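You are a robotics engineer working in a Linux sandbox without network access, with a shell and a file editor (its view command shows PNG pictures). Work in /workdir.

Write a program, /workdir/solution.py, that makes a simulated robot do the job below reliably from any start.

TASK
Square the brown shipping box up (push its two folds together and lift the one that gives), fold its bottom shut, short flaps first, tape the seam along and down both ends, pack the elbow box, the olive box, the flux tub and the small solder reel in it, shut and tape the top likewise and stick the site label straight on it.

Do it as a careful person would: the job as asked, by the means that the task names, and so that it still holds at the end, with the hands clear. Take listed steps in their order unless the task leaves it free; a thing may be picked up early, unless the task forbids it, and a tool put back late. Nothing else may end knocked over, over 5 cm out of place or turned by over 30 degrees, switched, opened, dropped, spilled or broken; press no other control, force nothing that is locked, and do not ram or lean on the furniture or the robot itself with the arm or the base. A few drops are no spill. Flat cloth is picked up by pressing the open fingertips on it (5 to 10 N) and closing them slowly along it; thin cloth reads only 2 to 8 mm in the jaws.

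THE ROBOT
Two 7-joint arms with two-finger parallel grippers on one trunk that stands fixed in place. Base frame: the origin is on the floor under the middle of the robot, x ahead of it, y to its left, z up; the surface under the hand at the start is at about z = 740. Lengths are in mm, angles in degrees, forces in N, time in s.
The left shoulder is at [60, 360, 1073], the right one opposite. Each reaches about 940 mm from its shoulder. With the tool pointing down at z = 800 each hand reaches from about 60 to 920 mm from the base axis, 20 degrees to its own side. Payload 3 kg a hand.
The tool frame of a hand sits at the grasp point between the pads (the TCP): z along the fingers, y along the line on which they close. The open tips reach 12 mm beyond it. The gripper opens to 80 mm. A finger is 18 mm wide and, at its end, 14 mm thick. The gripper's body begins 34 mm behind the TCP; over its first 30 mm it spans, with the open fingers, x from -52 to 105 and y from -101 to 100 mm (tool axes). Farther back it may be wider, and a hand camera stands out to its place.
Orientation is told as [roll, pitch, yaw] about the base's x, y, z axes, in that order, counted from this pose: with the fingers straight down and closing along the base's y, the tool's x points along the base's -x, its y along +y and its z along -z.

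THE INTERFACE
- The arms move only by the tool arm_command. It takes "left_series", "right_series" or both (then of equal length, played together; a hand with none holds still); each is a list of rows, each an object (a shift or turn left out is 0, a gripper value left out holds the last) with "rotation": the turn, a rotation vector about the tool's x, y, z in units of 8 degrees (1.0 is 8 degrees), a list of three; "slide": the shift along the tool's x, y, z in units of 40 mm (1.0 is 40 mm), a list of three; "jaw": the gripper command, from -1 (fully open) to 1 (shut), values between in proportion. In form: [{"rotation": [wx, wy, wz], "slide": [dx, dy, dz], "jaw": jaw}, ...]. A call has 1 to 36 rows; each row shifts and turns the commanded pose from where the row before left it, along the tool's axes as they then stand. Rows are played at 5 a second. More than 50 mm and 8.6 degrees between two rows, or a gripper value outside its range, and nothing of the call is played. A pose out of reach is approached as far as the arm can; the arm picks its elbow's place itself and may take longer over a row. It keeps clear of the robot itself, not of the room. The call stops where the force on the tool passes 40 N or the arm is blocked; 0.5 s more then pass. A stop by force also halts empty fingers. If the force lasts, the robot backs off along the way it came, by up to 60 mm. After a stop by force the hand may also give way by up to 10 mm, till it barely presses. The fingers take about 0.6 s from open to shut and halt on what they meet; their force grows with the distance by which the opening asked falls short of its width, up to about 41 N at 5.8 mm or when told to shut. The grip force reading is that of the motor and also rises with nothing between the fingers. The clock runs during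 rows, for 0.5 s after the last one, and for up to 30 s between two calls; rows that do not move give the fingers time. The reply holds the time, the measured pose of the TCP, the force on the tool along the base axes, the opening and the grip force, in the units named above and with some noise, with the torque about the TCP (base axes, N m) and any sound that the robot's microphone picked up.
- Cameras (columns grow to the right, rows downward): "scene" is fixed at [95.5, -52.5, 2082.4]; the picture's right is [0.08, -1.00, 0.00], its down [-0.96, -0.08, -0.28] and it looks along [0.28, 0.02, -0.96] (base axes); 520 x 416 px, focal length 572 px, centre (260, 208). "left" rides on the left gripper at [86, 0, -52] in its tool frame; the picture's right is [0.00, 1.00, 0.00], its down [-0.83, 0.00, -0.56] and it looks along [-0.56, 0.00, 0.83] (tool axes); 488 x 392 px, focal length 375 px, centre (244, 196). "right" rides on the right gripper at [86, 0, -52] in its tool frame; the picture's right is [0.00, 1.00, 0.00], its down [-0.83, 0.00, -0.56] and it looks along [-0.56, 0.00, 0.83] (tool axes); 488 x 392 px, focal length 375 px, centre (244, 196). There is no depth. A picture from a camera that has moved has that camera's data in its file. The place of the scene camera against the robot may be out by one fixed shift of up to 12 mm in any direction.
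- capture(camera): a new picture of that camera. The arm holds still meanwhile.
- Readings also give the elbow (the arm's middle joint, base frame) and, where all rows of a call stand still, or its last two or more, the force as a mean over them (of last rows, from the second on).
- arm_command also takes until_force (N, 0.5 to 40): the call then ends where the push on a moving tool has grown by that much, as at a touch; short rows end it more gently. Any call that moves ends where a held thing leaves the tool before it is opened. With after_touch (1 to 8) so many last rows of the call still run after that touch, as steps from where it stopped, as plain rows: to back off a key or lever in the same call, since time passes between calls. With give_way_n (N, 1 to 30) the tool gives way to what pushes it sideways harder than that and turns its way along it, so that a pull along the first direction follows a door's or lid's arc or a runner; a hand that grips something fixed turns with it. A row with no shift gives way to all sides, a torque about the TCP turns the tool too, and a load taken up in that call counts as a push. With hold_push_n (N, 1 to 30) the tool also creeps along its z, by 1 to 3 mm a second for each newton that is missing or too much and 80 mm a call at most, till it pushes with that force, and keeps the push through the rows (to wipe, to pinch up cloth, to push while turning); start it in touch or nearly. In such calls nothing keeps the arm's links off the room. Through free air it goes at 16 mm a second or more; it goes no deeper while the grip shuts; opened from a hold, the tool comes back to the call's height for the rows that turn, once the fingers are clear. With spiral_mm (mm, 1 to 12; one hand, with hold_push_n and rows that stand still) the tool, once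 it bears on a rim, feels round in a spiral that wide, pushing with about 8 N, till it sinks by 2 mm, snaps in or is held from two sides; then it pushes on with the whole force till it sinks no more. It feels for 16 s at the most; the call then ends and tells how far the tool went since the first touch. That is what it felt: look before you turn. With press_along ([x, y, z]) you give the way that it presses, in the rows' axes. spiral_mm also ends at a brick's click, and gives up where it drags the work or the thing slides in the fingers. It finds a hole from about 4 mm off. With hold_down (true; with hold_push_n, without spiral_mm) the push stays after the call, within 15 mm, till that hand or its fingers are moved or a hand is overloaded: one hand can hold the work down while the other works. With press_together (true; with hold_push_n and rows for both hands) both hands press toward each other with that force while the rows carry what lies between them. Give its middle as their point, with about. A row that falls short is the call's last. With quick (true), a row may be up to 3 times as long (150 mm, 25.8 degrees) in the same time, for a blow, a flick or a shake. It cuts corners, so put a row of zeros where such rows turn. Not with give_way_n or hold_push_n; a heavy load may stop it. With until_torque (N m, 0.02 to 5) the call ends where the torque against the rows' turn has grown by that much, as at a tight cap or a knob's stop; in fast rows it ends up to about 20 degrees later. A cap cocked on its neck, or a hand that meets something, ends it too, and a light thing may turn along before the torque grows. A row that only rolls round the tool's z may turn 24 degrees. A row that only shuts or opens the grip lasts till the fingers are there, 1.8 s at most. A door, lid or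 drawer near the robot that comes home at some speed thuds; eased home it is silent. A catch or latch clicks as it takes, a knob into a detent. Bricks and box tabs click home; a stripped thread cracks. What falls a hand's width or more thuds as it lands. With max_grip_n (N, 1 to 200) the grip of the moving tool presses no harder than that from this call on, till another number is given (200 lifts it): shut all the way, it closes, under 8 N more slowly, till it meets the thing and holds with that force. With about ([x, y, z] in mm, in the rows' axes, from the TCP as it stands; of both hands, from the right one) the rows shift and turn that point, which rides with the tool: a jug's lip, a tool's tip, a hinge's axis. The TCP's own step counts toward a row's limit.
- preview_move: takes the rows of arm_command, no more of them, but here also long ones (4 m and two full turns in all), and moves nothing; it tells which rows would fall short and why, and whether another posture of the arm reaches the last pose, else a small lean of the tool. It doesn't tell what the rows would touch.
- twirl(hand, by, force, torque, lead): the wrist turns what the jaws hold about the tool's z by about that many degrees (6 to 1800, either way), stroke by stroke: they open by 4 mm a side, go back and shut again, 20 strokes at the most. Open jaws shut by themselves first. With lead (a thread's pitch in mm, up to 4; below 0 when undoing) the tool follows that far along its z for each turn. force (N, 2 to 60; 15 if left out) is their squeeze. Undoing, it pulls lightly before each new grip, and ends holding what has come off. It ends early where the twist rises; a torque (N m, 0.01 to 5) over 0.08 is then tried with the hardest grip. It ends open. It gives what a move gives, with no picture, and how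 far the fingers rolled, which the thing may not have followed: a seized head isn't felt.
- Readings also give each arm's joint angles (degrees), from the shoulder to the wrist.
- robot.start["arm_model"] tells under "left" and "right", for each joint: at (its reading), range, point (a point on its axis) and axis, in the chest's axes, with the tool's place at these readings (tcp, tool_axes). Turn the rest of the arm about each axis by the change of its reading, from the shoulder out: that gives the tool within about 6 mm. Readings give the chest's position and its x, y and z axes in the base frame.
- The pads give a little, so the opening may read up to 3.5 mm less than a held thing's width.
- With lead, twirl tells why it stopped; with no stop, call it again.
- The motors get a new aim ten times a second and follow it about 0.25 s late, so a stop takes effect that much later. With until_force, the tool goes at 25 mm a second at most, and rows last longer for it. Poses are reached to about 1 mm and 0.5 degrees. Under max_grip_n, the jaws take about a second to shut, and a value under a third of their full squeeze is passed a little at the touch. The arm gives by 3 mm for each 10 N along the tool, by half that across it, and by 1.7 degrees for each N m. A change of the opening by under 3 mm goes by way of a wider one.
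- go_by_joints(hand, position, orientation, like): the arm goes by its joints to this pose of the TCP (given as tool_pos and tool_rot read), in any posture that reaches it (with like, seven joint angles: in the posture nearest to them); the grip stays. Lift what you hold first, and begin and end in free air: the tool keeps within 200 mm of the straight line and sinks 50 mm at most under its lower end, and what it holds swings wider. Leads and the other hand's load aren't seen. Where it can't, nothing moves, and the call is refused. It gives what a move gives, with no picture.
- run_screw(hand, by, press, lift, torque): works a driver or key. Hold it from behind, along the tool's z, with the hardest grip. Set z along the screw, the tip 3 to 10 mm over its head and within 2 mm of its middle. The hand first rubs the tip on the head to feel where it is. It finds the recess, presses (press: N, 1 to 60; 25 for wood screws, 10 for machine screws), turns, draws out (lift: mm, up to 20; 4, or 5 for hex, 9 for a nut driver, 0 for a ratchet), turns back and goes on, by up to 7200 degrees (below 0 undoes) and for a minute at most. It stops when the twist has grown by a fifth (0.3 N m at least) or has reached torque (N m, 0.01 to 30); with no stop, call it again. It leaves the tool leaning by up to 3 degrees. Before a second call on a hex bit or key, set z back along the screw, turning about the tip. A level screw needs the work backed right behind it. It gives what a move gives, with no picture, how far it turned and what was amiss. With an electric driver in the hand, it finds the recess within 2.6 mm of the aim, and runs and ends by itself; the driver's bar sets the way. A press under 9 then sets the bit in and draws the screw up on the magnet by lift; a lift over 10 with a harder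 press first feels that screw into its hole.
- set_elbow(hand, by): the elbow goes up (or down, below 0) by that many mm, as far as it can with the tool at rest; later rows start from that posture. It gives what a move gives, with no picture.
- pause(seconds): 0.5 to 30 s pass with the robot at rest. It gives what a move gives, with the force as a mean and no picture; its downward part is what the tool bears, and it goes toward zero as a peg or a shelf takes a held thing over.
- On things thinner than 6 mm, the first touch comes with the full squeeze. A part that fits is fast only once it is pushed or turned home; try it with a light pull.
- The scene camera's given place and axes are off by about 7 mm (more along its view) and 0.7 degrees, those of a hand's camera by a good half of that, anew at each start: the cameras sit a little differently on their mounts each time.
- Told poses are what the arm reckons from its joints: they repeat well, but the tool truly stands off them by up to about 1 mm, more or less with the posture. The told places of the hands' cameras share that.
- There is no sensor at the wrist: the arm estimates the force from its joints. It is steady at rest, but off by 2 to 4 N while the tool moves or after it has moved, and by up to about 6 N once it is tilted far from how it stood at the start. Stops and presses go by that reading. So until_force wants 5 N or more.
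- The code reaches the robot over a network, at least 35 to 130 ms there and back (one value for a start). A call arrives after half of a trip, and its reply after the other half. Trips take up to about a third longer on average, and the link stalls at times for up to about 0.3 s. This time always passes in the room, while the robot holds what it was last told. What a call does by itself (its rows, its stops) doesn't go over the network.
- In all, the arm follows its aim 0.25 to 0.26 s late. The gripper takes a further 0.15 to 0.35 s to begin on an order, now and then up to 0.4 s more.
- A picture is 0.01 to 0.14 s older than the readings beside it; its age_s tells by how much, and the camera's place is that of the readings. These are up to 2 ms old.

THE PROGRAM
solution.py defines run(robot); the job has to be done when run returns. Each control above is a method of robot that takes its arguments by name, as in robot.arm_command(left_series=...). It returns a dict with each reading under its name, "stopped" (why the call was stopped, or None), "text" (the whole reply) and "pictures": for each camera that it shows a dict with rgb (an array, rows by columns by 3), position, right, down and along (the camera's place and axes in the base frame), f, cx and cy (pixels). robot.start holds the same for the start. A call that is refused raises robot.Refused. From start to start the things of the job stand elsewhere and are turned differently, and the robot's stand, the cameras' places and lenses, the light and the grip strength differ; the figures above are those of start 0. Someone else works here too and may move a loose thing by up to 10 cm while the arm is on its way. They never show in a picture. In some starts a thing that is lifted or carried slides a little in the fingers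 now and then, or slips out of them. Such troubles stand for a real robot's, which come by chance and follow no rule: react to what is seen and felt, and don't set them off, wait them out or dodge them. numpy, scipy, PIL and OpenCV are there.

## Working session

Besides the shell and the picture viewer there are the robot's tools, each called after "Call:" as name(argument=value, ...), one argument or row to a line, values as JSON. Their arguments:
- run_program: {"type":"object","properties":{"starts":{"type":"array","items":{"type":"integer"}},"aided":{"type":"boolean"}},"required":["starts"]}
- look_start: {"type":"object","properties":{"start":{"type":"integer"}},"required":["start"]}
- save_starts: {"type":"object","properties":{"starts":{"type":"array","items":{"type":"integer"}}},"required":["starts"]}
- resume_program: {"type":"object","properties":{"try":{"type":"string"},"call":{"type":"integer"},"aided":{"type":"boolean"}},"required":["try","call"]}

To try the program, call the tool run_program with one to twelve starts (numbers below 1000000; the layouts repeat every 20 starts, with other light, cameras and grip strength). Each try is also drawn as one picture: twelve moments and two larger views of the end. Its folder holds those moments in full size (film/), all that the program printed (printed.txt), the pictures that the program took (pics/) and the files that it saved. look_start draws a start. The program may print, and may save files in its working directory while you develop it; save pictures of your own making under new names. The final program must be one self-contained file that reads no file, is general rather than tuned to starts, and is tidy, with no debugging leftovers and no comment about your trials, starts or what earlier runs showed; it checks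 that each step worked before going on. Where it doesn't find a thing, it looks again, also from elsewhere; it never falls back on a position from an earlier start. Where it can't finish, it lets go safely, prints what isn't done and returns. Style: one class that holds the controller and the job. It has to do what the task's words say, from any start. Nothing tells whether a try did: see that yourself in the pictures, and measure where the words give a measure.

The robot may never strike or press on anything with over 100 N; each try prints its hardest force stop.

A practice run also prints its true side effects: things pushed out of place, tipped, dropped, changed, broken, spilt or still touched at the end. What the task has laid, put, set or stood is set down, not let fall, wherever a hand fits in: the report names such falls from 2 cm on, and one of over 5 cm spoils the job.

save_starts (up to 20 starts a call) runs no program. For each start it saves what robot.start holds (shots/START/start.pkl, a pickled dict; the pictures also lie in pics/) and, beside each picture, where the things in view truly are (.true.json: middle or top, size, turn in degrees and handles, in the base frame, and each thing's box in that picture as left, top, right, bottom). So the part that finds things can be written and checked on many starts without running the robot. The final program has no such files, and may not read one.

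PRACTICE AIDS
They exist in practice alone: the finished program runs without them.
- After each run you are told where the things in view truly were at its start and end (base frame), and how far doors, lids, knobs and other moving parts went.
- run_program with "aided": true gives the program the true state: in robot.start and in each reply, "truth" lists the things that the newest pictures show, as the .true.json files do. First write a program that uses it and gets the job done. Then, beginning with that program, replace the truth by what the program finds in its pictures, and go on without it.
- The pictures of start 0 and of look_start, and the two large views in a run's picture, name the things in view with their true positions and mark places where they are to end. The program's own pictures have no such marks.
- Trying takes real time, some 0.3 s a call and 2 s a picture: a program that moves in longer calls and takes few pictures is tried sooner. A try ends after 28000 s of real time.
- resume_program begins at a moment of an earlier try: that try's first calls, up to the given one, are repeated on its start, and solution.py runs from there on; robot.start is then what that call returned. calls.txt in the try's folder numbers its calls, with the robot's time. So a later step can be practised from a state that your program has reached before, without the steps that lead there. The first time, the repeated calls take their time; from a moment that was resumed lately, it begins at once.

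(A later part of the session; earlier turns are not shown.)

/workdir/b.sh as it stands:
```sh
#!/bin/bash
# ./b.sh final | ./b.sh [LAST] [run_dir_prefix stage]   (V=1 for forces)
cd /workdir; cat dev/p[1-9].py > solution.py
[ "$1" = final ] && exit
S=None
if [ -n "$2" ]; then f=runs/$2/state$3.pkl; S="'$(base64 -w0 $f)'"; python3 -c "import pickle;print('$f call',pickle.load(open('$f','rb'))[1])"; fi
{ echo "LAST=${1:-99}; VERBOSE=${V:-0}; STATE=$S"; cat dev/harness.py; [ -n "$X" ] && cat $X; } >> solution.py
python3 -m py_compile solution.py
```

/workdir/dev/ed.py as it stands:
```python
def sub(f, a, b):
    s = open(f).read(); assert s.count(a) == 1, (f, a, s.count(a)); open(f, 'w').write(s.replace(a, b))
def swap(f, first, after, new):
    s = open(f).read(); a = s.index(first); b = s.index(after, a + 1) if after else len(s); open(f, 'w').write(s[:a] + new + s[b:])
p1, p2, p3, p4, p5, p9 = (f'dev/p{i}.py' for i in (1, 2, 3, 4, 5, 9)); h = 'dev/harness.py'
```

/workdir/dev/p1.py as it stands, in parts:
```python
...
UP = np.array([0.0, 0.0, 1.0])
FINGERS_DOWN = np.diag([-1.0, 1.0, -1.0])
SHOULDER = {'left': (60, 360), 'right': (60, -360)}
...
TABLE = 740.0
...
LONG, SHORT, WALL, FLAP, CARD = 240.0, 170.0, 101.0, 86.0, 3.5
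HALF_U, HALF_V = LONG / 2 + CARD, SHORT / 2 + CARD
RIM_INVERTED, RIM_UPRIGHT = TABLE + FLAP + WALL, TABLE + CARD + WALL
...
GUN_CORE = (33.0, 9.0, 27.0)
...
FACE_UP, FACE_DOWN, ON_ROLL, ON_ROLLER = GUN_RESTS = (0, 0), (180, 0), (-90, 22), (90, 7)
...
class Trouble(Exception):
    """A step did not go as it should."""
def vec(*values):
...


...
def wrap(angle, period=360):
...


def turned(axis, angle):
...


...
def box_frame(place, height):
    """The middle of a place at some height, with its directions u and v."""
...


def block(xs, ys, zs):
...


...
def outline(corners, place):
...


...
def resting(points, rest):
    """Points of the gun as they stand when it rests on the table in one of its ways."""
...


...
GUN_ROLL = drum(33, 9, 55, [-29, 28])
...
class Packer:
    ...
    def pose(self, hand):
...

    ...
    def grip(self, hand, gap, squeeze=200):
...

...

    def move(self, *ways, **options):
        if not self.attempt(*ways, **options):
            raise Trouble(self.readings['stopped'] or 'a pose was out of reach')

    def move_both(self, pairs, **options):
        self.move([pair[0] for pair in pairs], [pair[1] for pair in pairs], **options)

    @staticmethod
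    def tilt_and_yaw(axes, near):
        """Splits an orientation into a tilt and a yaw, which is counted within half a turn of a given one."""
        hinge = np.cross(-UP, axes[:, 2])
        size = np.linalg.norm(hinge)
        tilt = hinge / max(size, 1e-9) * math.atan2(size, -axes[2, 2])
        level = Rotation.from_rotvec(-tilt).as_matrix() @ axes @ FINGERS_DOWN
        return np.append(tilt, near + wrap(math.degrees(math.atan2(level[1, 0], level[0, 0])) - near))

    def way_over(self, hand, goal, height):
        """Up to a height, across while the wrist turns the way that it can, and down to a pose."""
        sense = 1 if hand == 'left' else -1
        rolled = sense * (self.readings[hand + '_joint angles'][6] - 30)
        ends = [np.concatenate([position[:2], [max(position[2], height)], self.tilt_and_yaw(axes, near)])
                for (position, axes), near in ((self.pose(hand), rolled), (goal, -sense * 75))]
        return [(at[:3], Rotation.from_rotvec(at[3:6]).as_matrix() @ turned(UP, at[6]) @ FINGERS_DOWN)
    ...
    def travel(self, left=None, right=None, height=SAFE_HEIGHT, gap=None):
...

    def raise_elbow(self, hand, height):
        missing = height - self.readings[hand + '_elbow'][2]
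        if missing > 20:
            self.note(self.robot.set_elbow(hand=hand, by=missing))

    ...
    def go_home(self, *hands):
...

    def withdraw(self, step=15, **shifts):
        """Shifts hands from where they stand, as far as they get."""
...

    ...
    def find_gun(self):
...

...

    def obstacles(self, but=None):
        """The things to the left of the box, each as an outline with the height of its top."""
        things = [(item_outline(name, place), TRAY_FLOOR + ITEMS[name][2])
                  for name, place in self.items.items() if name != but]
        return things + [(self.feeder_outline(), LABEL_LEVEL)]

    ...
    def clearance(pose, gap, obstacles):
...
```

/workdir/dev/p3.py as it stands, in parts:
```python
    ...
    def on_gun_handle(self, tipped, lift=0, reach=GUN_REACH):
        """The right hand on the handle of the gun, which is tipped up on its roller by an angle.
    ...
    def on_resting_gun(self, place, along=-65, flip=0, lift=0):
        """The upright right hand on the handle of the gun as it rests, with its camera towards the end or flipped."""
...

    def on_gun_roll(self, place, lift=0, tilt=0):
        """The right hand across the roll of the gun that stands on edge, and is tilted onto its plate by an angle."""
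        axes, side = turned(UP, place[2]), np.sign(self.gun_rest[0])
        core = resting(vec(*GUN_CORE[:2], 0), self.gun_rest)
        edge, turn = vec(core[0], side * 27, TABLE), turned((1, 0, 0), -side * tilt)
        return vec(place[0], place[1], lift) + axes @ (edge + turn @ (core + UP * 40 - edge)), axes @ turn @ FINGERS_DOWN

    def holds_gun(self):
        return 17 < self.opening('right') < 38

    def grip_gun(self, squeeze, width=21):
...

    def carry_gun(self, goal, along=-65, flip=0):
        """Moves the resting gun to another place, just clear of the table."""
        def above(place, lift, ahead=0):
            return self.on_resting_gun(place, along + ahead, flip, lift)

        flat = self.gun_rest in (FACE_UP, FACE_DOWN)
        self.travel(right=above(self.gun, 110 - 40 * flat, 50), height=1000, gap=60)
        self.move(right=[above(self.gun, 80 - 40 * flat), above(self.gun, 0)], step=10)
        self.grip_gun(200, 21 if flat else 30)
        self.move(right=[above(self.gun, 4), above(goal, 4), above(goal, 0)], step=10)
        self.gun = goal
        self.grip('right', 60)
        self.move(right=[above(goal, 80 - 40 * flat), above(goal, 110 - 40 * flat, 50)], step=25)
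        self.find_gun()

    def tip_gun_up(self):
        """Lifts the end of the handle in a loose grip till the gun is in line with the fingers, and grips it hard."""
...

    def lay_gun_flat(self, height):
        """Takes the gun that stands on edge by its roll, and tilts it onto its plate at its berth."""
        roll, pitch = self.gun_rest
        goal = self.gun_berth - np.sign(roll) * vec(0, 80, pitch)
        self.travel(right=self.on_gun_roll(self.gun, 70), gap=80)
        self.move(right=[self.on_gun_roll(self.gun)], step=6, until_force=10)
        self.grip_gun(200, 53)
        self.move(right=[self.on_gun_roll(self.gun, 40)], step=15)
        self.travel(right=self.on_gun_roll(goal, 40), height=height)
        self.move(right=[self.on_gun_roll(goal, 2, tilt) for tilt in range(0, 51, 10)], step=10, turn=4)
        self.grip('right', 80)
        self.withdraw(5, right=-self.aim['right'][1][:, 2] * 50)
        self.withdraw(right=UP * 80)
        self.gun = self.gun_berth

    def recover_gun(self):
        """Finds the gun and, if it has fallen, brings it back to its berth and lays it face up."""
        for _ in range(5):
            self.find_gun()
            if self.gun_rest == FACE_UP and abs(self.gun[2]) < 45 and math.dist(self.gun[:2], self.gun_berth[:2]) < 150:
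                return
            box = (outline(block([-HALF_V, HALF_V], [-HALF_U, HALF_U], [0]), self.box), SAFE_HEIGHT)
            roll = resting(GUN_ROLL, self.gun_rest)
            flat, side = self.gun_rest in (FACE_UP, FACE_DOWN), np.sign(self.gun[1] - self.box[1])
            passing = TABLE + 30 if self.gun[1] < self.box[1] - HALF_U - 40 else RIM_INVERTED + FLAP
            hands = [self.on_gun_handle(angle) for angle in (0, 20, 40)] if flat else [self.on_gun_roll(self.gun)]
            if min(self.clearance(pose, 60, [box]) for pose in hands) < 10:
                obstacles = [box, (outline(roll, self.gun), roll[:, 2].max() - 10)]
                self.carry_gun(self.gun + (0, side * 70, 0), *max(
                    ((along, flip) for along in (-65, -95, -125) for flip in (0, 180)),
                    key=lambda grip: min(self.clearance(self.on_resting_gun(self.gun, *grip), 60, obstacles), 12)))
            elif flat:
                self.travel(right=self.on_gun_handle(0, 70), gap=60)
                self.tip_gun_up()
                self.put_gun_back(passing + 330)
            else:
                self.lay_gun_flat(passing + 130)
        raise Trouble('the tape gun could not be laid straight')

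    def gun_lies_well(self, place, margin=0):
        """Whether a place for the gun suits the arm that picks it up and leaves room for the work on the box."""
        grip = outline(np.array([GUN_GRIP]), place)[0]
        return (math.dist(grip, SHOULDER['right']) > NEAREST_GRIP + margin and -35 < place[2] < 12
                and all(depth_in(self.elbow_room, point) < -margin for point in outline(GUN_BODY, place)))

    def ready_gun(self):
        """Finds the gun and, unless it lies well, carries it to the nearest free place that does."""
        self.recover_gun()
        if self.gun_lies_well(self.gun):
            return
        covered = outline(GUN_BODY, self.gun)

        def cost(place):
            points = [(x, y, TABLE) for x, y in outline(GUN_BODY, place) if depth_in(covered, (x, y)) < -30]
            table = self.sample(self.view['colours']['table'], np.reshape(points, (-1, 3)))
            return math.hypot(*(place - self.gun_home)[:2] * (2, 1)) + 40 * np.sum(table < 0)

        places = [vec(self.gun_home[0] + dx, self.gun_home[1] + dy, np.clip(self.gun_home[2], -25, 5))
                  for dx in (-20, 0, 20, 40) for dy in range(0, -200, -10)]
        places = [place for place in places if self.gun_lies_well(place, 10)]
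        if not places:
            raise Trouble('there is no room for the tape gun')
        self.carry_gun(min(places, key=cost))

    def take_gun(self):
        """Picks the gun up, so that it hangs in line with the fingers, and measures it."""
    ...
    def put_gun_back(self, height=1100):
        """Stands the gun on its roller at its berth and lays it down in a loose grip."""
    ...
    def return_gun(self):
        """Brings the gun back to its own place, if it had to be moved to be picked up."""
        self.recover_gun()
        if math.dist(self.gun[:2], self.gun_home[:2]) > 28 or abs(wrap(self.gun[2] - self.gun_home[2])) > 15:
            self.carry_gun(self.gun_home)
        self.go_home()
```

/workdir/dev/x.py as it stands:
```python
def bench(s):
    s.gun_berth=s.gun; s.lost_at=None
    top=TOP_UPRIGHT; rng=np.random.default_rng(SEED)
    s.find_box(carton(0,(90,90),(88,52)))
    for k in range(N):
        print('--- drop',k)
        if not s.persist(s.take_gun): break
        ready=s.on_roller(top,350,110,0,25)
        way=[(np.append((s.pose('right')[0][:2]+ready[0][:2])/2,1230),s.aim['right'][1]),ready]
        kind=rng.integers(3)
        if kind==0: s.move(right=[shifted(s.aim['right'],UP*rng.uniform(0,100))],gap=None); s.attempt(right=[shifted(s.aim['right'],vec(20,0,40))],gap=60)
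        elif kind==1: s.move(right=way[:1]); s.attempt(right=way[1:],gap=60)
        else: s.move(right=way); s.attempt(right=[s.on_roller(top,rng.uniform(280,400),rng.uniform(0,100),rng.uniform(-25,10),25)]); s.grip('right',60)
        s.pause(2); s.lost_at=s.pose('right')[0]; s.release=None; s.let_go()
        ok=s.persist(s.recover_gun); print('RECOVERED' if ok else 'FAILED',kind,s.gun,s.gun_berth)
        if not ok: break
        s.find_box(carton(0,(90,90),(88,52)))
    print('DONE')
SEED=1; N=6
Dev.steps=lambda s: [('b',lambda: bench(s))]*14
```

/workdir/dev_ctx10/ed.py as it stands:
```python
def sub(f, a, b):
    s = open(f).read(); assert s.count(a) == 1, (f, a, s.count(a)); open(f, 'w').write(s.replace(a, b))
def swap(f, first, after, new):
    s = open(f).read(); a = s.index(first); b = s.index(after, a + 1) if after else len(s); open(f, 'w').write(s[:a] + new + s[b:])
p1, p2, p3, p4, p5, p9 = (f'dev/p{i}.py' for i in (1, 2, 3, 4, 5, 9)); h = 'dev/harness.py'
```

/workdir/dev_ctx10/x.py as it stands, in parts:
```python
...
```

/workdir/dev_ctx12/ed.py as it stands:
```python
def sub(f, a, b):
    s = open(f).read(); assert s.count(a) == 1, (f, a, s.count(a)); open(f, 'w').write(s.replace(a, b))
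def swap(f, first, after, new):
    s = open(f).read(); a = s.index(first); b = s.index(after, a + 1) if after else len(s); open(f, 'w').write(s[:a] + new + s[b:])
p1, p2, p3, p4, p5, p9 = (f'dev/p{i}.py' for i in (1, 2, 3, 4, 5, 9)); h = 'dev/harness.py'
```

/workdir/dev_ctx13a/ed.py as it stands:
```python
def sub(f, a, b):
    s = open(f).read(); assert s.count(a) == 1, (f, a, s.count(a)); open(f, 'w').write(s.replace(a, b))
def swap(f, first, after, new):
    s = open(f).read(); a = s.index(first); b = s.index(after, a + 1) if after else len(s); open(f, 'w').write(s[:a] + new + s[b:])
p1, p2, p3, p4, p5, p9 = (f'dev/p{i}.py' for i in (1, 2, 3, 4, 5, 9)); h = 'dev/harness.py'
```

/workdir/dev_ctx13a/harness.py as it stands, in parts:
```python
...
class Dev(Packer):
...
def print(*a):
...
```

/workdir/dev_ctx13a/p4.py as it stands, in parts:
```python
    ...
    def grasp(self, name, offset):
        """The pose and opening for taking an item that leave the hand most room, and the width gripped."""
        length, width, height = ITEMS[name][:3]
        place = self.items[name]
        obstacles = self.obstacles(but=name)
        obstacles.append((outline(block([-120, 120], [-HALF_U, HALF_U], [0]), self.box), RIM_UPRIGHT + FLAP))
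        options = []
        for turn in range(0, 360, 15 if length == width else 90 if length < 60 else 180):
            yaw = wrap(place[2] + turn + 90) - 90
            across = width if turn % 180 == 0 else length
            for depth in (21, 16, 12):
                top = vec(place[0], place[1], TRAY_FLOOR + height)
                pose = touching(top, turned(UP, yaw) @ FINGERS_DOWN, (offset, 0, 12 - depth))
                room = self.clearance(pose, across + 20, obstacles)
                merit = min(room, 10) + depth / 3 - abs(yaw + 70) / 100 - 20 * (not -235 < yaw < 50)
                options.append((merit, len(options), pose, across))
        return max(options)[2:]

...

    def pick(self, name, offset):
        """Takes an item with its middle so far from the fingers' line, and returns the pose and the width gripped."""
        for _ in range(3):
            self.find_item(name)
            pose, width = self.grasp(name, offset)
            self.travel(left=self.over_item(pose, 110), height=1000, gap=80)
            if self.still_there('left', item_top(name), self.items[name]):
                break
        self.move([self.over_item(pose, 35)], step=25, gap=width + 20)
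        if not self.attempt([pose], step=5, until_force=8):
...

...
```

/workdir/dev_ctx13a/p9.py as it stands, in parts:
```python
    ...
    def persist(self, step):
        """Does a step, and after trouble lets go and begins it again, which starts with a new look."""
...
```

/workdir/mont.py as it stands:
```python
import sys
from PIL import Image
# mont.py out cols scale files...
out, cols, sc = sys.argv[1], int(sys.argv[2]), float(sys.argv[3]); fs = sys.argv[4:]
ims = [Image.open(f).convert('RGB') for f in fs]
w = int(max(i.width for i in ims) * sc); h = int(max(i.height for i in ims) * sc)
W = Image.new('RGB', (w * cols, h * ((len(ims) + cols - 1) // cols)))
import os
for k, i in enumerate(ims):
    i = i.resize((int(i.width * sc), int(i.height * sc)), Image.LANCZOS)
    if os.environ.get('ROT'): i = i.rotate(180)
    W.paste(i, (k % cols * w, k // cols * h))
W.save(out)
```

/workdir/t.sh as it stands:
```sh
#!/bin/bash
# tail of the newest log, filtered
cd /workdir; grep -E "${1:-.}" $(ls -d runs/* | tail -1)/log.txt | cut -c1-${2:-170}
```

```bash
cd /workdir && ./t.sh 'drop|found tape|RECOV|FAILED|STOP|TROUBLE|LIMIT|reach,' 190 | head -50; python3 mont.py v/a.png 3 0.8 $(ls runs/111_start166/film/* | tail -1) $(ls runs/111_start166/pics/*_right.png | tail -2)
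```

```text
--- drop 0
[280] found tape gun [ 500.7 -576.2    4.7] 0
[289 take_gun:1014] STOP stopped in row 9 (right hand): touch [ 450.7  300.1 1150.4] [ 575.1 -586.9 1020.7]
[303] found tape gun [ 591.2 -315.7  195.2] 0
[312] found tape gun [ 592.3 -383.9  195. ] 0
[314] found tape gun [ 592.3 -384.2  195. ] 0
[323] found tape gun [ 591.4 -453.5  194.4] 0
[325] found tape gun [ 592.  -454.7  195. ] 0
[331 travel:339] LIMIT right [  50.9  -15.   -76.5  136.1   -4.7   26.9 -208.8]
[332 put_gun_back:1052] STOP stopped in row 7 (right hand): touch [ 450.5  300.  1150.4] [ 568.6 -588.5 1007.9]
[339] found tape gun [ 499.4 -575.2    4.7] 0
RECOVERED 1 [ 499.4 -575.2    4.7] [ 500.7 -576.2    4.7]
--- drop 1
[343] found tape gun [ 499.1 -574.8    4.9] 0
[352 take_gun:1014] STOP stopped in row 10 (right hand): touch [ 450.6  300.  1150.4] [ 573.4 -585.8 1020.7]
[366] found tape gun [ 598.  -411.   206.6] 1
[367 travel:339] LIMIT right [  -8.6   28.9    8.7  101.4   -5.8   49.9 -204. ]
[368 travel:339] LIMIT right [  -6.8   36.5    6.5  101.9   -6.1   41.7 -203.8]
[371 tip_gun_up:935] LIMIT right [ -17.8    7.    11.6  117.2  -14.3   76.9 -207. ]
[381] found tape gun [ 507.6 -576.7    5.6] 0
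RECOVERED 1 [ 507.6 -576.7    5.6] [ 499.1 -574.8    4.9]
--- drop 2
[385] found tape gun [ 507.3 -576.9    5.7] 0
[394 take_gun:1014] STOP stopped in row 9 (right hand): touch [ 449.9  300.2 1149.5] [ 581.9 -586.3 1021.1]
[411] found tape gun [ 350.2 -335.2  330. ] 0
[412 travel:339] right hand out of reach, approached as far as the arm can: row 28 (row 28: joint 2, 4 at its end (1 is at the shoulder); short by 26.0 mm and 0.0 degrees)
[412 travel:339] LIMIT right [ -26.6  -98.4   41.7  173.9   42.7  103.2 -172.5]
[413 travel:345] right hand out of reach, approached as far as the arm can: row 12 (row 12: joint 2, 4 at its end (1 is at the shoulder); short by 26.0 mm and 0.0 degrees)
[415 travel:348] right hand out of reach, approached as far as the arm can: row 3 (row 3: joint 2, 4 at its end (1 is at the shoulder); short by 27.0 mm and 0.0 degrees)
TROUBLE [415] a pose was out of reach recover_gun:971 travel:348
[423] found tape gun [ 349.1 -335.3  329.4] 0
[424 travel:339] right hand out of reach, approached as far as the arm can: row 28 (row 28: joint 2, 4 at its end (1 is at the shoulder); short by 26.0 mm and 0.0 degrees)
[425 travel:345] right hand out of reach, approached as far as the arm can: row 12 (row 12: joint 2, 4 at its end (1 is at the shoulder); short by 27.0 mm and 0.0 degrees)
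[427 travel:348] right hand out of reach, approached as far as the arm can: row 3 (row 3: joint 2, 4 at its end (1 is at the shoulder); short by 27.0 mm and 0.0 degrees)
TROUBLE [427] a pose was out of reach recover_gun:971 travel:348
[435] found tape gun [ 348.9 -334.7  329.6] 0
[436 travel:339] right hand out of reach, approached as far as the arm can: row 28 (row 28: joint 2, 4 at its end (1 is at the shoulder); short by 26.0 mm and 0.0 degrees)
[437 travel:345] right hand out of reach, approached as far as the arm can: row 12 (row 12: joint 2, 4 at its end (1 is at the shoulder); short by 27.0 mm and 0.0 degrees)
[439 travel:348] right hand out of reach, approached as far as the arm can: row 3 (row 3: joint 2, 4 at its end (1 is at the shoulder); short by 27.0 mm and 0.0 degrees)
TROUBLE [439] a pose was out of reach recover_gun:971 travel:348
[447] found tape gun [ 348.6 -334.8  329.5] 0
[448 travel:339] right hand out of reach, approached as far as the arm can: row 28 (row 28: joint 2, 4 at its end (1 is at the shoulder); short by 26.0 mm and 0.0 degrees)
[449 travel:345] right hand out of reach, approached as far as the arm can: row 12 (row 12: joint 2, 4 at its end (1 is at the shoulder); short by 27.0 mm and 0.0 degrees)
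[451 travel:348] right hand out of reach, approached as far as the arm can: row 3 (row 3: joint 2, 4 at its end (1 is at the shoulder); short by 27.0 mm and 0.0 degrees)
TROUBLE [451] a pose was out of reach recover_gun:971 travel:348
FAILED 2 [ 348.6 -334.8  -30.5] [ 507.3 -576.9    5.7]
```

View /workdir/v/a.png

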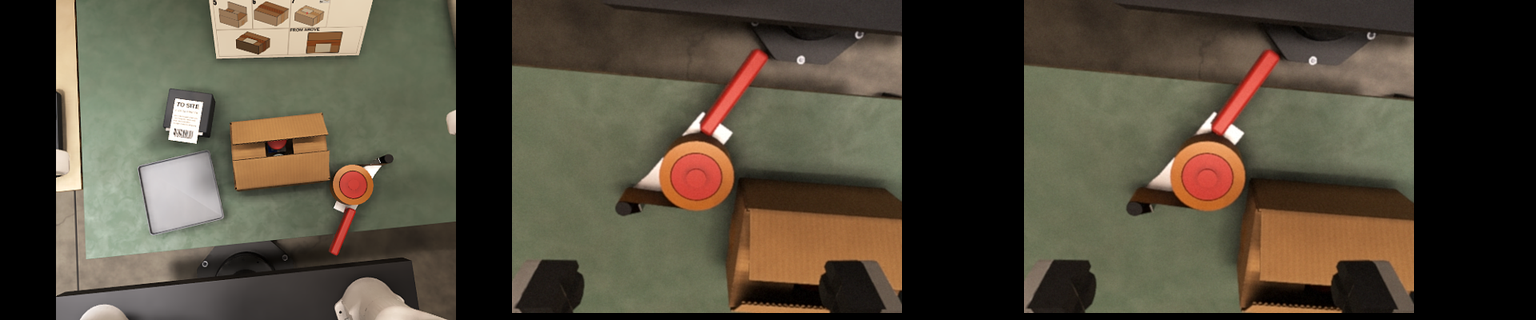

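```bash
cd /workdir && python3 - <<'E'
exec(open('dev/ed.py').read())
swap(p3,"    def recover_gun(","    def gun_lies_well(",'''    def drag_gun(self, shift):
        """Shifts the resting gun by that part of its handle at which the hand has most room."""
        roll = resting(GUN_ROLL, self.gun_rest)
        obstacles = [self.box_obstacle(), (outline(roll, self.gun), roll[:, 2].max() - 10)]

        def room(grip):
            return min(self.clearance(self.on_resting_gun(self.gun, *grip), 60, obstacles), 12)

        grips = [(along, flip) for along in (-65, -95, -125) for flip in (0, 180)]
        self.carry_gun(self.gun + np.append(shift, 0), *max(grips, key=room))

    def recover_gun(self):
        """Finds the gun and, if it has fallen, brings it back to its berth and lays it face up."""
        for _ in range(6):
            self.find_gun()
            flat, way_back = self.gun_rest in (FACE_UP, FACE_DOWN), (self.gun_berth - self.gun)[:2]
            past_box = self.gun[1] < self.box[1] - HALF_U - 40
            if self.gun_rest == FACE_UP and abs(self.gun[2]) < 45 and np.linalg.norm(way_back) < 120:
                return
            poses = [self.on_gun_handle(angle) for angle in (0, 20, 40)] if flat else [self.on_gun_roll(self.gun)]
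            if past_box and flat and np.linalg.norm(way_back) > 60:
                self.drag_gun(way_back)
            elif min(self.clearance(pose, 60, [self.box_obstacle()]) for pose in poses) < 10:
                self.drag_gun((0, 70 * np.sign(self.gun[1] - self.box[1])))
            elif flat:
                self.travel(right=self.on_gun_handle(0, 70), gap=60)
                self.tip_gun_up()
                self.put_gun_back(1100 if past_box else 1300)
            else:
                self.lay_gun_flat(900 if past_box else 1100)
        raise Trouble('the tape gun could not be laid straight')

''')
sub(p3,"""        self.move(right=[above(goal, 80 - 40 * flat), above(goal, 110 - 40 * flat, 50)], step=25)
        self.find_gun()
""","""        self.move(right=[above(goal, 80 - 40 * flat), above(goal, 110 - 40 * flat, 50)], step=25)
""")
sub(p3,"""        self.carry_gun(min(places, key=cost))
""","""        self.carry_gun(min(places, key=cost))
        self.find_gun()
""")
sub(p3,"""            self.carry_gun(self.gun_home)
""","""            self.carry_gun(self.gun_home)
            self.find_gun()
""")
sub(p1,"""    def obstacles(self, but=None):""","""    def box_obstacle(self, spread=0):
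        corners = block([-HALF_V - spread, HALF_V + spread], [-HALF_U, HALF_U], [0])
        return outline(corners, self.box), RIM_UPRIGHT + FLAP

    def obstacles(self, but=None):""")
sub(p4,"""        obstacles = self.obstacles(but=name)
        obstacles.append((outline(block([-120, 120], [-HALF_U, HALF_U], [0]), self.box), RIM_UPRIGHT + FLAP))
""","""        obstacles = self.obstacles(but=name) + [self.box_obstacle(spread=32)]
""")
E
sed -i 's/SEED=1; N=6/SEED=2; N=8/; s/        if not s.persist(s.take_gun): break/        if not s.persist(s.take_gun): break/' dev/x.py
cat > dev/x2.py <<'E'
def bench2(s):
    s.gun_berth=vec(507.3,-576.9,5.7); s.lost_at=vec(400,-400,0); s.release=None; s.go_home()
    ok=s.persist(s.recover_gun); print('RECOVERED' if ok else 'FAILED',s.gun,s.gun_berth)
    if ok: bench(s)
Dev.steps=lambda s: [('b',lambda: bench2(s))]*14
E
cat dev/x.py dev/x2.py > dev/x3.py; X=dev/x3.py ./b.sh 13 109_start166 13; grep -n "" runs/111_start166/calls.txt | sed -n '405,412p' | cut -c1-120
```

```text
runs/109_start166/state13.pkl call 276
405:405 992.5 s go_by_joints
406:406 995.1 s arm_command
407:407 995.2 s capture
408:408 997.5 s arm_command
409:409 997.5 s capture
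410:410 1000.2 s arm_command
411:411 1000.3 s capture
412:412 1009.9 s arm_command
```

Call:
resume_program(
  try="runs/111_start166",
  call=407,
)

```text
start 166: the program ran to its end; ended at 1082 s after 47 calls; force stops 0; side effects: none; picture: runs/112_start166/film.png
truly, at the start (base frame, mm): brown shipping box middle [499.0, -146.0, 742.0], turned -87.0 degrees; elbow box middle [452.0, 174.0, 764.0], turned -82.0 degrees; brown shipping box inside top [455.0, -149.0, 828.0], turned -87.0 degrees; olive box middle [375.0, 67.0, 760.0], turned -82.0 degrees; flux tub middle [465.0, 75.0, 764.0], turned -82.0 degrees; small solder reel middle [362.0, 168.0, 759.0], turned -82.0 degrees; site label middle [598.0, 82.0, 815.0], turned -104.0 degrees; brown shipping box back wall middle [509.0, -316.0, 752.0], turned to 178.0 degrees (shut 90.0, open 0.0); brown shipping box back bottom flap middle [415.0, -321.0, 752.0], turned to 0.0 degrees (shut 90.0, open 0.0); brown shipping box back top flap middle [603.0, -310.0, 752.0], turned to 0.0 degrees (shut 90.0, open 0.0); label feeder middle [623.0, 76.0, 777.0], turned -104.0 degrees; order tray middle [413.0, 124.0, 746.0], turned -82.0 degrees; brown shipping box left wall middle [497.0, -111.0, 749.0], turned to 2.0 degrees (shut 90.0, open 0.0); brown shipping box front bottom flap middle [405.0, -151.0, 742.0], turned to 0.0 degrees (shut 90.0, open 0.0); brown shipping box front top flap middle [593.0, -140.0, 742.0], turned to 0.0 degrees (shut 90.0, open 0.0); red tape gun middle [495.0, -529.0, 769.0], turned 11.0 degrees
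truly, at the end (base frame, mm): brown shipping box middle [574.0, -159.0, 792.0], turned -90.0 degrees; elbow box middle [531.0, -156.0, 764.0], turned -1.0 degrees; flux tub middle [521.0, -155.0, 804.0], turned -118.0 degrees; site label middle [598.0, 82.0, 815.0], turned -104.0 degrees; brown shipping box right top flap middle [489.0, -236.0, 840.0], turned to 88.3 degrees (shut 90.0, open 0.0); red tape gun middle [347.0, -337.0, 769.0], turned -30.0 degrees; brown shipping box right wall middle [488.0, -279.0, 792.0], turned to 91.0 degrees (shut 90.0, open 0.0); brown shipping box back top flap middle [434.0, -156.0, 870.0], turned to 51.0 degrees (shut 90.0, open 0.0); order tray middle [413.0, 124.0, 746.0], turned -82.0 degrees
truly, parts that move: brown shipping box back wall turns from 90 (shut) to 0 (open) degrees: 178 at the start, 89 to 178 on the way, 89 at the end; brown shipping box back bottom flap turns from 90 (shut) to 0 (open) degrees: 0 at the start, 0 to 0 on the way, 0 at the end; brown shipping box back top flap turns from 90 (shut) to 0 (open) degrees: 0 at the start, 0 to 51 on the way, 51 at the end; brown shipping box left wall turns from 90 (shut) to 0 (open) degrees: 2 at the start, 2 to 2 on the way, 2 at the end; brown shipping box front bottom flap turns from 90 (shut) to 0 (open) degrees: 0 at the start, 0 to 90.1 on the way, 90 at the end; brown shipping box front top flap turns from 90 (shut) to 0 (open) degrees: 0 at the start, 0 to 52.3 on the way, 52.3 at the end; brown shipping box right top flap turns from 90 (shut) to 0 (open) degrees: 88.3 at the start, 88.3 to 88.3 on the way, 88.3 at the end; brown shipping box left top flap turns from 90 (shut) to 0 (open) degrees: 92.6 at the start, 92.5 to 92.6 on the way, 92.5 at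 the end
TROUBLE [283] a pose was out of reach recover_gun:978 drag_gun:966 carry_gun:927
TROUBLE [294] a pose was out of reach recover_gun:978 drag_gun:966 carry_gun:927
TROUBLE [305] a pose was out of reach recover_gun:978 drag_gun:966 carry_gun:927
TROUBLE [316] a pose was out of reach recover_gun:978 drag_gun:966 carry_gun:927
DONE
```

```bash
cd /workdir && ./t.sh '.' 190 | head -14; sed -n 927p solution.py
```

```text
== 13 b (call 276)
[281] found tape gun [ 349.2 -335.7  329.3] 0
[282 travel:339] LIMIT right [-56.1 -48.7  86.8 172.2  80.1  50.  -15.1]
[283 carry_gun:927] right hand out of reach, approached as far as the arm can: row 3 (row 3: joint 4 at its end (1 is at the shoulder); short by 5.0 mm and 0.0 degrees)
[283 carry_gun:927] LIMIT right [-52.7 -60.   93.8 173.8  90.2  60.  -14.8]
[283 carry_gun:927] [ 450  300 1150] [  4 -30   4 136   2  74   7] [ -25  359 1388] [ 311 -331  826] [-53 -60  94 174  90  60 -15] [ -42  -90 1226]
TROUBLE [283] a pose was out of reach recover_gun:978 drag_gun:966 carry_gun:927
[284 withdraw:383] right hand out of reach, approached as far as the arm can: row 1 (row 1: joint 4 at its end (1 is at the shoulder); short by 8.0 mm and 0.0 degrees)
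[284 withdraw:383] LIMIT right [-51.6 -69.2  93.9 173.7  91.5  69.1 -14.1]
[284 withdraw:383] [ 450  300 1150] [  4 -30   4 136   2  74   7] [ -25  359 1388] [ 313 -331  832] [-52 -69  94 174  92  69 -14] [ -60  -76 1180]
[286 swing:1523] swing left [  4. -30.   4. 137.   2.  73.   7.] [  4. -30.   4. 137.   2.  73.   7.]
[287 travel:339] right hand out of reach, approached as far as the arm can: row 1 (row 1: joint 4 at its end (1 is at the shoulder); short by 31.0 mm and 0.0 degrees)
[287 travel:339] [ 450  300 1150] [  4 -30   4 137   2  73   7] [ -27  359 1388] [ 314 -332  843] [-51 -76  93 174  91  76 -14] [ -71  -69 1145]
[289 swing:1523] swing right [-78. -41.  46. 132.  29.  80. -45.] [ -8. -27. -10. 134.  -4.  73. -16.]
        self.move(right=[above(self.gun, 80 - 40 * flat), above(self.gun, 0)], step=10)
```

```bash
cd /workdir && python3 - <<'E'
exec(open('dev/ed.py').read())
sub(p1,"""    def raise_elbow(""",'''    @staticmethod
    def outward_lean(hand, position, within, share=1):
        """The turn that leans a hand outwards within some distance of its shoulder, which the elbow needs."""
        outwards = np.append(position[:2] - SHOULDER[hand], 0)
        distance = np.linalg.norm(outwards)
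        return turned(np.cross(UP, outwards / distance), np.clip((within - distance) / 5, 0, 16) * share)

    def raise_elbow(''')
swap(p4,"""    @staticmethod
    def over_item(""","    def pick(","""    def over_item(self, pose, lift):
        return pose[0] + UP * lift, self.outward_lean('left', pose[0], 370, min(lift / 50, 1)) @ pose[1]

""")
sub(p3,"""            return self.on_resting_gun(place, along + ahead, flip, lift)

""","""            position, axes = self.on_resting_gun(place, along + ahead, flip, lift)
            return position, lean @ axes

        lean = self.outward_lean('right', self.on_resting_gun(self.gun, along)[0], 300)
""")
E
X=dev/x3.py ./b.sh 13 109_start166 13
```

```text
runs/109_start166/state13.pkl call 276
```

Call:
resume_program(
  try="runs/111_start166",
  call=407,
)

```text
start 166: the program ran to its end; ended at 1338 s after 145 calls; force stops 0; side effects: order gun was dropped, not set down; picture: runs/113_start166/film.png
truly, at the start (base frame, mm): brown shipping box middle [499.0, -146.0, 742.0], turned -87.0 degrees; elbow box middle [452.0, 174.0, 764.0], turned -82.0 degrees; brown shipping box inside top [455.0, -149.0, 828.0], turned -87.0 degrees; olive box middle [375.0, 67.0, 760.0], turned -82.0 degrees; flux tub middle [465.0, 75.0, 764.0], turned -82.0 degrees; small solder reel middle [362.0, 168.0, 759.0], turned -82.0 degrees; site label middle [598.0, 82.0, 815.0], turned -104.0 degrees; brown shipping box back wall middle [509.0, -316.0, 752.0], turned to 178.0 degrees (shut 90.0, open 0.0); brown shipping box back bottom flap middle [415.0, -321.0, 752.0], turned to 0.0 degrees (shut 90.0, open 0.0); brown shipping box back top flap middle [603.0, -310.0, 752.0], turned to 0.0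 degrees (shut 90.0, open 0.0); label feeder middle [623.0, 76.0, 777.0], turned -104.0 degrees; order tray middle [413.0, 124.0, 746.0], turned -82.0 degrees; brown shipping box left wall middle [497.0, -111.0, 749.0], turned to 2.0 degrees (shut 90.0, open 0.0); brown shipping box front bottom flap middle [405.0, -151.0, 742.0], turned to 0.0 degrees (shut 90.0, open 0.0); brown shipping box front top flap middle [593.0, -140.0, 742.0], turned to 0.0 degrees (shut 90.0, open 0.0); red tape gun middle [495.0, -529.0, 769.0], turned 11.0 degrees
truly, at the end (base frame, mm): brown shipping box middle [574.0, -159.0, 792.0], turned -90.0 degrees; elbow box middle [531.0, -156.0, 764.0], turned -1.0 degrees; flux tub middle [521.0, -155.0, 804.0], turned -118.0 degrees; site label middle [598.0, 82.0, 815.0], turned -104.0 degrees; brown shipping box right top flap middle [489.0, -236.0, 840.0], turned to 88.3 degrees (shut 90.0, open 0.0); brown shipping box right wall middle [488.0, -279.0, 792.0], turned to 91.0 degrees (shut 90.0, open 0.0); brown shipping box back top flap middle [434.0, -156.0, 870.0], turned to 51.0 degrees (shut 90.0, open 0.0); order tray middle [413.0, 124.0, 746.0], turned -82.0 degrees
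truly, parts that move: brown shipping box back wall turns from 90 (shut) to 0 (open) degrees: 178 at the start, 89 to 178 on the way, 89 at the end; brown shipping box back bottom flap turns from 90 (shut) to 0 (open) degrees: 0 at the start, 0 to 0 on the way, 0 at the end; brown shipping box back top flap turns from 90 (shut) to 0 (open) degrees: 0 at the start, 0 to 51 on the way, 51 at the end; brown shipping box left wall turns from 90 (shut) to 0 (open) degrees: 2 at the start, 2 to 91 on the way, 91 at the end; brown shipping box front bottom flap turns from 90 (shut) to 0 (open) degrees: 0 at the start, 0 to 90 on the way, 90 at the end; brown shipping box front top flap turns from 90 (shut) to 0 (open) degrees: 0 at the start, 0 to 52.3 on the way, 52.3 at the end; brown shipping box right top flap turns from 90 (shut) to 0 (open) degrees: 88.3 at the start, 88.3 to 88.3 on the way, 88.3 at the end; brown shipping box right wall turns from 90 (shut) to 0 (open) degrees: 91 at the start, 91 to 91 on the way, 91 at the end
TROUBLE [370] a pose was out of reach recover_gun:987 drag_gun:975 carry_gun:936
TROUBLE [384] a pose was out of reach recover_gun:987 drag_gun:975 carry_gun:936
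TROUBLE [398] a pose was out of reach recover_gun:987 drag_gun:975 carry_gun:936
TROUBLE [412] a pose was out of reach recover_gun:987 drag_gun:975 carry_gun:936
DONE
DONE
```

```bash
cd /workdir && ./t.sh 'drop|found tape|RECOV|FAILED|STOP|TROUBLE|reach,' 150 | grep -v "take_gun.*touch\|put_gun_back.*touch" | head -70
```

```text
[281] found tape gun [ 348.9 -335.8  329.3] 0
[289] found tape gun [ 504.7 -577.6  329. ] 0
RECOVERED [ 504.7 -577.6  -31. ] [ 507.3 -576.9    5.7]
--- drop 0
[293] found tape gun [ 505.4 -576.5  329.3] 0
[317] found tape gun [ 632.8 -450.2  203.7] 1
[326] found tape gun [ 505.4 -578.3  204. ] 1
[340] found tape gun [ 509.2 -580.1  329.7] 0
RECOVERED 2 [ 509.2 -580.1  -30.3] [ 505.4 -576.5  -30.7]
--- drop 1
[344] found tape gun [ 509.3 -580.6  329.8] 0
[367] found tape gun [ 737.9 -622.6  217.1] 1
[368 travel:339] right hand out of reach, approached as far as the arm can: row 31 (row 31: joint 7 at its end (1 is at the shoulder); short by 2.0 mm
[370 carry_gun:936] right hand out of reach, approached as far as the arm can: row 4 (row 4: joint 7 at its end (1 is at the shoulder); short by 7.0 m
TROUBLE [370] a pose was out of reach recover_gun:987 drag_gun:975 carry_gun:936
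[371 withdraw:390] right hand out of reach, approached as far as the arm can: row 7 (row 7: joint 7 at its end (1 is at the shoulder); short by 8.0 mm
[374 travel:339] right hand out of reach, approached as far as the arm can: row 1 (row 1: joint 7 at its end (1 is at the shoulder); short by 20.0 mm 
[375 travel:345] right hand out of reach, approached as far as the arm can: row 1 (row 1: joint 7 at its end (1 is at the shoulder); short by 21.0 mm 
[381] found tape gun [ 737.8 -623.3  216.8] 1
[382 travel:339] right hand out of reach, approached as far as the arm can: row 31 (row 31: joint 7 at its end (1 is at the shoulder); short by 2.0 mm
[384 carry_gun:936] right hand out of reach, approached as far as the arm can: row 3 (row 3: joint 7 at its end (1 is at the shoulder); short by 5.0 m
TROUBLE [384] a pose was out of reach recover_gun:987 drag_gun:975 carry_gun:936
[385 withdraw:390] right hand out of reach, approached as far as the arm can: row 8 (row 8: joint 7 at its end (1 is at the shoulder); short by 8.0 mm
[388 travel:339] right hand out of reach, approached as far as the arm can: row 1 (row 1: joint 7 at its end (1 is at the shoulder); short by 20.0 mm 
[389 travel:345] right hand out of reach, approached as far as the arm can: row 1 (row 1: joint 7 at its end (1 is at the shoulder); short by 29.0 mm 
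[395] found tape gun [ 735.8 -624.5  216.6] 1
[396 travel:339] right hand out of reach, approached as far as the arm can: row 31 (row 31: joint 7 at its end (1 is at the shoulder); short by 2.0 mm
[398 carry_gun:936] right hand out of reach, approached as far as the arm can: row 4 (row 4: joint 7 at its end (1 is at the shoulder); short by 10.0 
TROUBLE [398] a pose was out of reach recover_gun:987 drag_gun:975 carry_gun:936
[399 withdraw:390] right hand out of reach, approached as far as the arm can: row 8 (row 8: joint 7 at its end (1 is at the shoulder); short by 5.0 mm
[402 travel:339] right hand out of reach, approached as far as the arm can: row 1 (row 1: joint 7 at its end (1 is at the shoulder); short by 22.0 mm 
[403 travel:345] right hand out of reach, approached as far as the arm can: row 1 (row 1: joint 7 at its end (1 is at the shoulder); short by 29.0 mm 
[409] found tape gun [ 736.9 -624.5  217.2] 1
[410 travel:339] right hand out of reach, approached as far as the arm can: row 31 (row 31: joint 7 at its end (1 is at the shoulder); short by 2.0 mm
[412 carry_gun:936] right hand out of reach, approached as far as the arm can: row 3 (row 3: joint 7 at its end (1 is at the shoulder); short by 5.0 m
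TROUBLE [412] a pose was out of reach recover_gun:987 drag_gun:975 carry_gun:936
[413 withdraw:390] right hand out of reach, approached as far as the arm can: row 8 (row 8: joint 7 at its end (1 is at the shoulder); short by 15.0 m
[416 travel:339] right hand out of reach, approached as far as the arm can: row 1 (row 1: joint 7 at its end (1 is at the shoulder); short by 20.0 mm 
[417 travel:345] right hand out of reach, approached as far as the arm can: row 1 (row 1: joint 7 at its end (1 is at the shoulder); short by 29.0 mm 
FAILED 0 [ 736.9 -624.5 -142.8] [ 509.3 -580.6  -30.2]
```

```bash
cd /workdir && python3 - <<'E'
exec(open('dev/ed.py').read())
swap(p3,"    def on_gun_roll(","    def holds_gun(",'''    def on_gun_roll(self, place, flip, lift=0, tilt=0):
        """The right hand across the roll of the gun, which stands on edge and is tilted onto its plate by an angle."""
        axes, side = turned(UP, place[2]), np.sign(self.gun_rest[0])
        core, lean = resting(vec(*GUN_CORE[:2], 0), self.gun_rest), turned((0, 1, 0), -self.gun_rest[1] - 8)
        edge, turn = vec(core[0], side * 27, TABLE), turned((1, 0, 0), -side * tilt)
        return (vec(place[0], place[1], lift) + axes @ (edge + turn @ (core + lean @ UP * 40 - edge)),
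                axes @ turn @ lean @ turned(UP, flip) @ FINGERS_DOWN)

    def wrist_flips(self, turn=0):
        """The ways round in which the right hand can take the resting gun and turn it by an angle."""
        yaws = {flip: wrap(self.gun[2] + flip - 30) + 30 for flip in (0, 180)}
        return [flip for flip, yaw in yaws.items() if -110 < min(yaw, yaw + turn) and max(yaw, yaw + turn) < 161]

''')
swap(p3,"    def lay_gun_flat(","    def gun_lies_well(",'''    def lay_gun_flat(self, height):
        """Takes the gun that stands on edge by its roll, and tilts it onto its plate at its berth."""
        flip = self.wrist_flips()[0]
        goal = self.gun_berth + np.sign(self.gun_rest[0]) * 60 * box_frame(self.gun, 0)[1]
        goal[2] = self.gun[2]
        self.travel(right=self.on_gun_roll(self.gun, flip, 70), gap=80)
        self.move(right=[self.on_gun_roll(self.gun, flip)], step=6, until_force=10)
        self.grip_gun(200, 53)
        self.move(right=[self.on_gun_roll(self.gun, flip, 40)], step=15)
        self.travel(right=self.on_gun_roll(goal, flip, 40), height=height)
        self.move(right=[self.on_gun_roll(goal, flip, 2, tilt) for tilt in range(0, 51, 10)], step=10, turn=4)
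        self.gun = self.gun_berth
        self.grip('right', 80)
        self.withdraw(5, right=-self.aim['right'][1][:, 2] * 50)
        self.withdraw(right=UP * 80)

    def drag_gun(self, shift, turn=0):
        """Shifts and turns the resting gun by that part of its handle at which the hand has most room."""
        roll = resting(GUN_ROLL, self.gun_rest)
        obstacles = [self.box_obstacle(), (outline(roll, self.gun), roll[:, 2].max() - 10)]

        def room(grip):
            return min(self.clearance(self.on_resting_gun(self.gun, *grip), 60, obstacles), 12)

        grips = [(along, flip) for along in (-65, -95, -125) for flip in self.wrist_flips(turn)]
        self.carry_gun(self.gun + np.append(shift, turn), *max(grips, key=room))

    def recover_gun(self):
        """Finds the gun and, if it has fallen, brings it back to its berth and lays it face up."""
        for _ in range(8):
            self.find_gun()
            way_back, turn = (self.gun_berth - self.gun)[:2], wrap(self.gun_berth[2] - self.gun[2])
            astray = np.linalg.norm(way_back) > 120 or abs(turn) > 35
            if self.gun_rest == FACE_UP and not astray:
                return
            flat, side = self.gun_rest in (FACE_UP, FACE_DOWN), np.sign(self.gun[1] - self.box[1])
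            past_box = self.gun[1] < self.box[1] - HALF_U - 40
            poses = [self.on_gun_handle(angle) for angle in (0, 20, 40)] if flat else [self.on_gun_roll(self.gun, 0)]
            cramped = min(self.clearance(pose, 60, [self.box_obstacle()]) for pose in poses) < 10
            if flat and astray and past_box:
                self.drag_gun(way_back, np.clip(turn, -90, 90))
            elif cramped or (flat and astray and side < 0):
                self.drag_gun((0, side * 80))
            elif flat:
                self.travel(right=self.on_gun_handle(0, 70), gap=60)
                self.tip_gun_up()
                self.put_gun_back(1100 if past_box else 1300)
            else:
                self.lay_gun_flat(900 if past_box else 1100)
        raise Trouble('the tape gun could not be laid straight')

''')
sub(p3,"""        self.move(right=[above(self.gun, 4), above(goal, 4), above(goal, 0)], step=10)
""","""        places = (self.gun, np.append(goal[:2], self.gun[2]), goal)
        self.move(right=[above(place, 4) for place in places] + [above(goal, 0)], step=10, turn=4)
""")
sub(p3,'''"""Moves the resting gun to another place, just clear of the table."""''','''"""Moves the resting gun to another place, just clear of the table, and turns it there."""''')
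E
sed -i 's/s.gun_berth=vec(507.3,-576.9,5.7); s.lost_at=vec(400,-400,0)/s.gun_berth=vec(497,-530,5); s.lost_at=vec(600,-560,0)/' dev/x2.py; sed -i 's/SEED=2; N=8/SEED=3; N=8/' dev/x.py;  cat dev/x.py dev/x2.py > dev/x3.py; X=dev/x3.py ./b.sh 13 109_start166 13; grep -n "" runs/113_start166/calls.txt | sed -n '1,2p;88,94p' | cut -c1-120; wc -l runs/113_start166/calls.txt
```

```text
runs/109_start166/state13.pkl call 276
1:1 2.6 s arm_command
2:2 2.6 s capture
88:88 223.7 s capture
89:89 227.4 s arm_command
90:90 227.5 s capture
91:91 232.7 s go_by_joints
92:92 234.3 s arm_command
93:93 234.4 s capture
94:94 236.1 s arm_command
552 runs/113_start166/calls.txt
```

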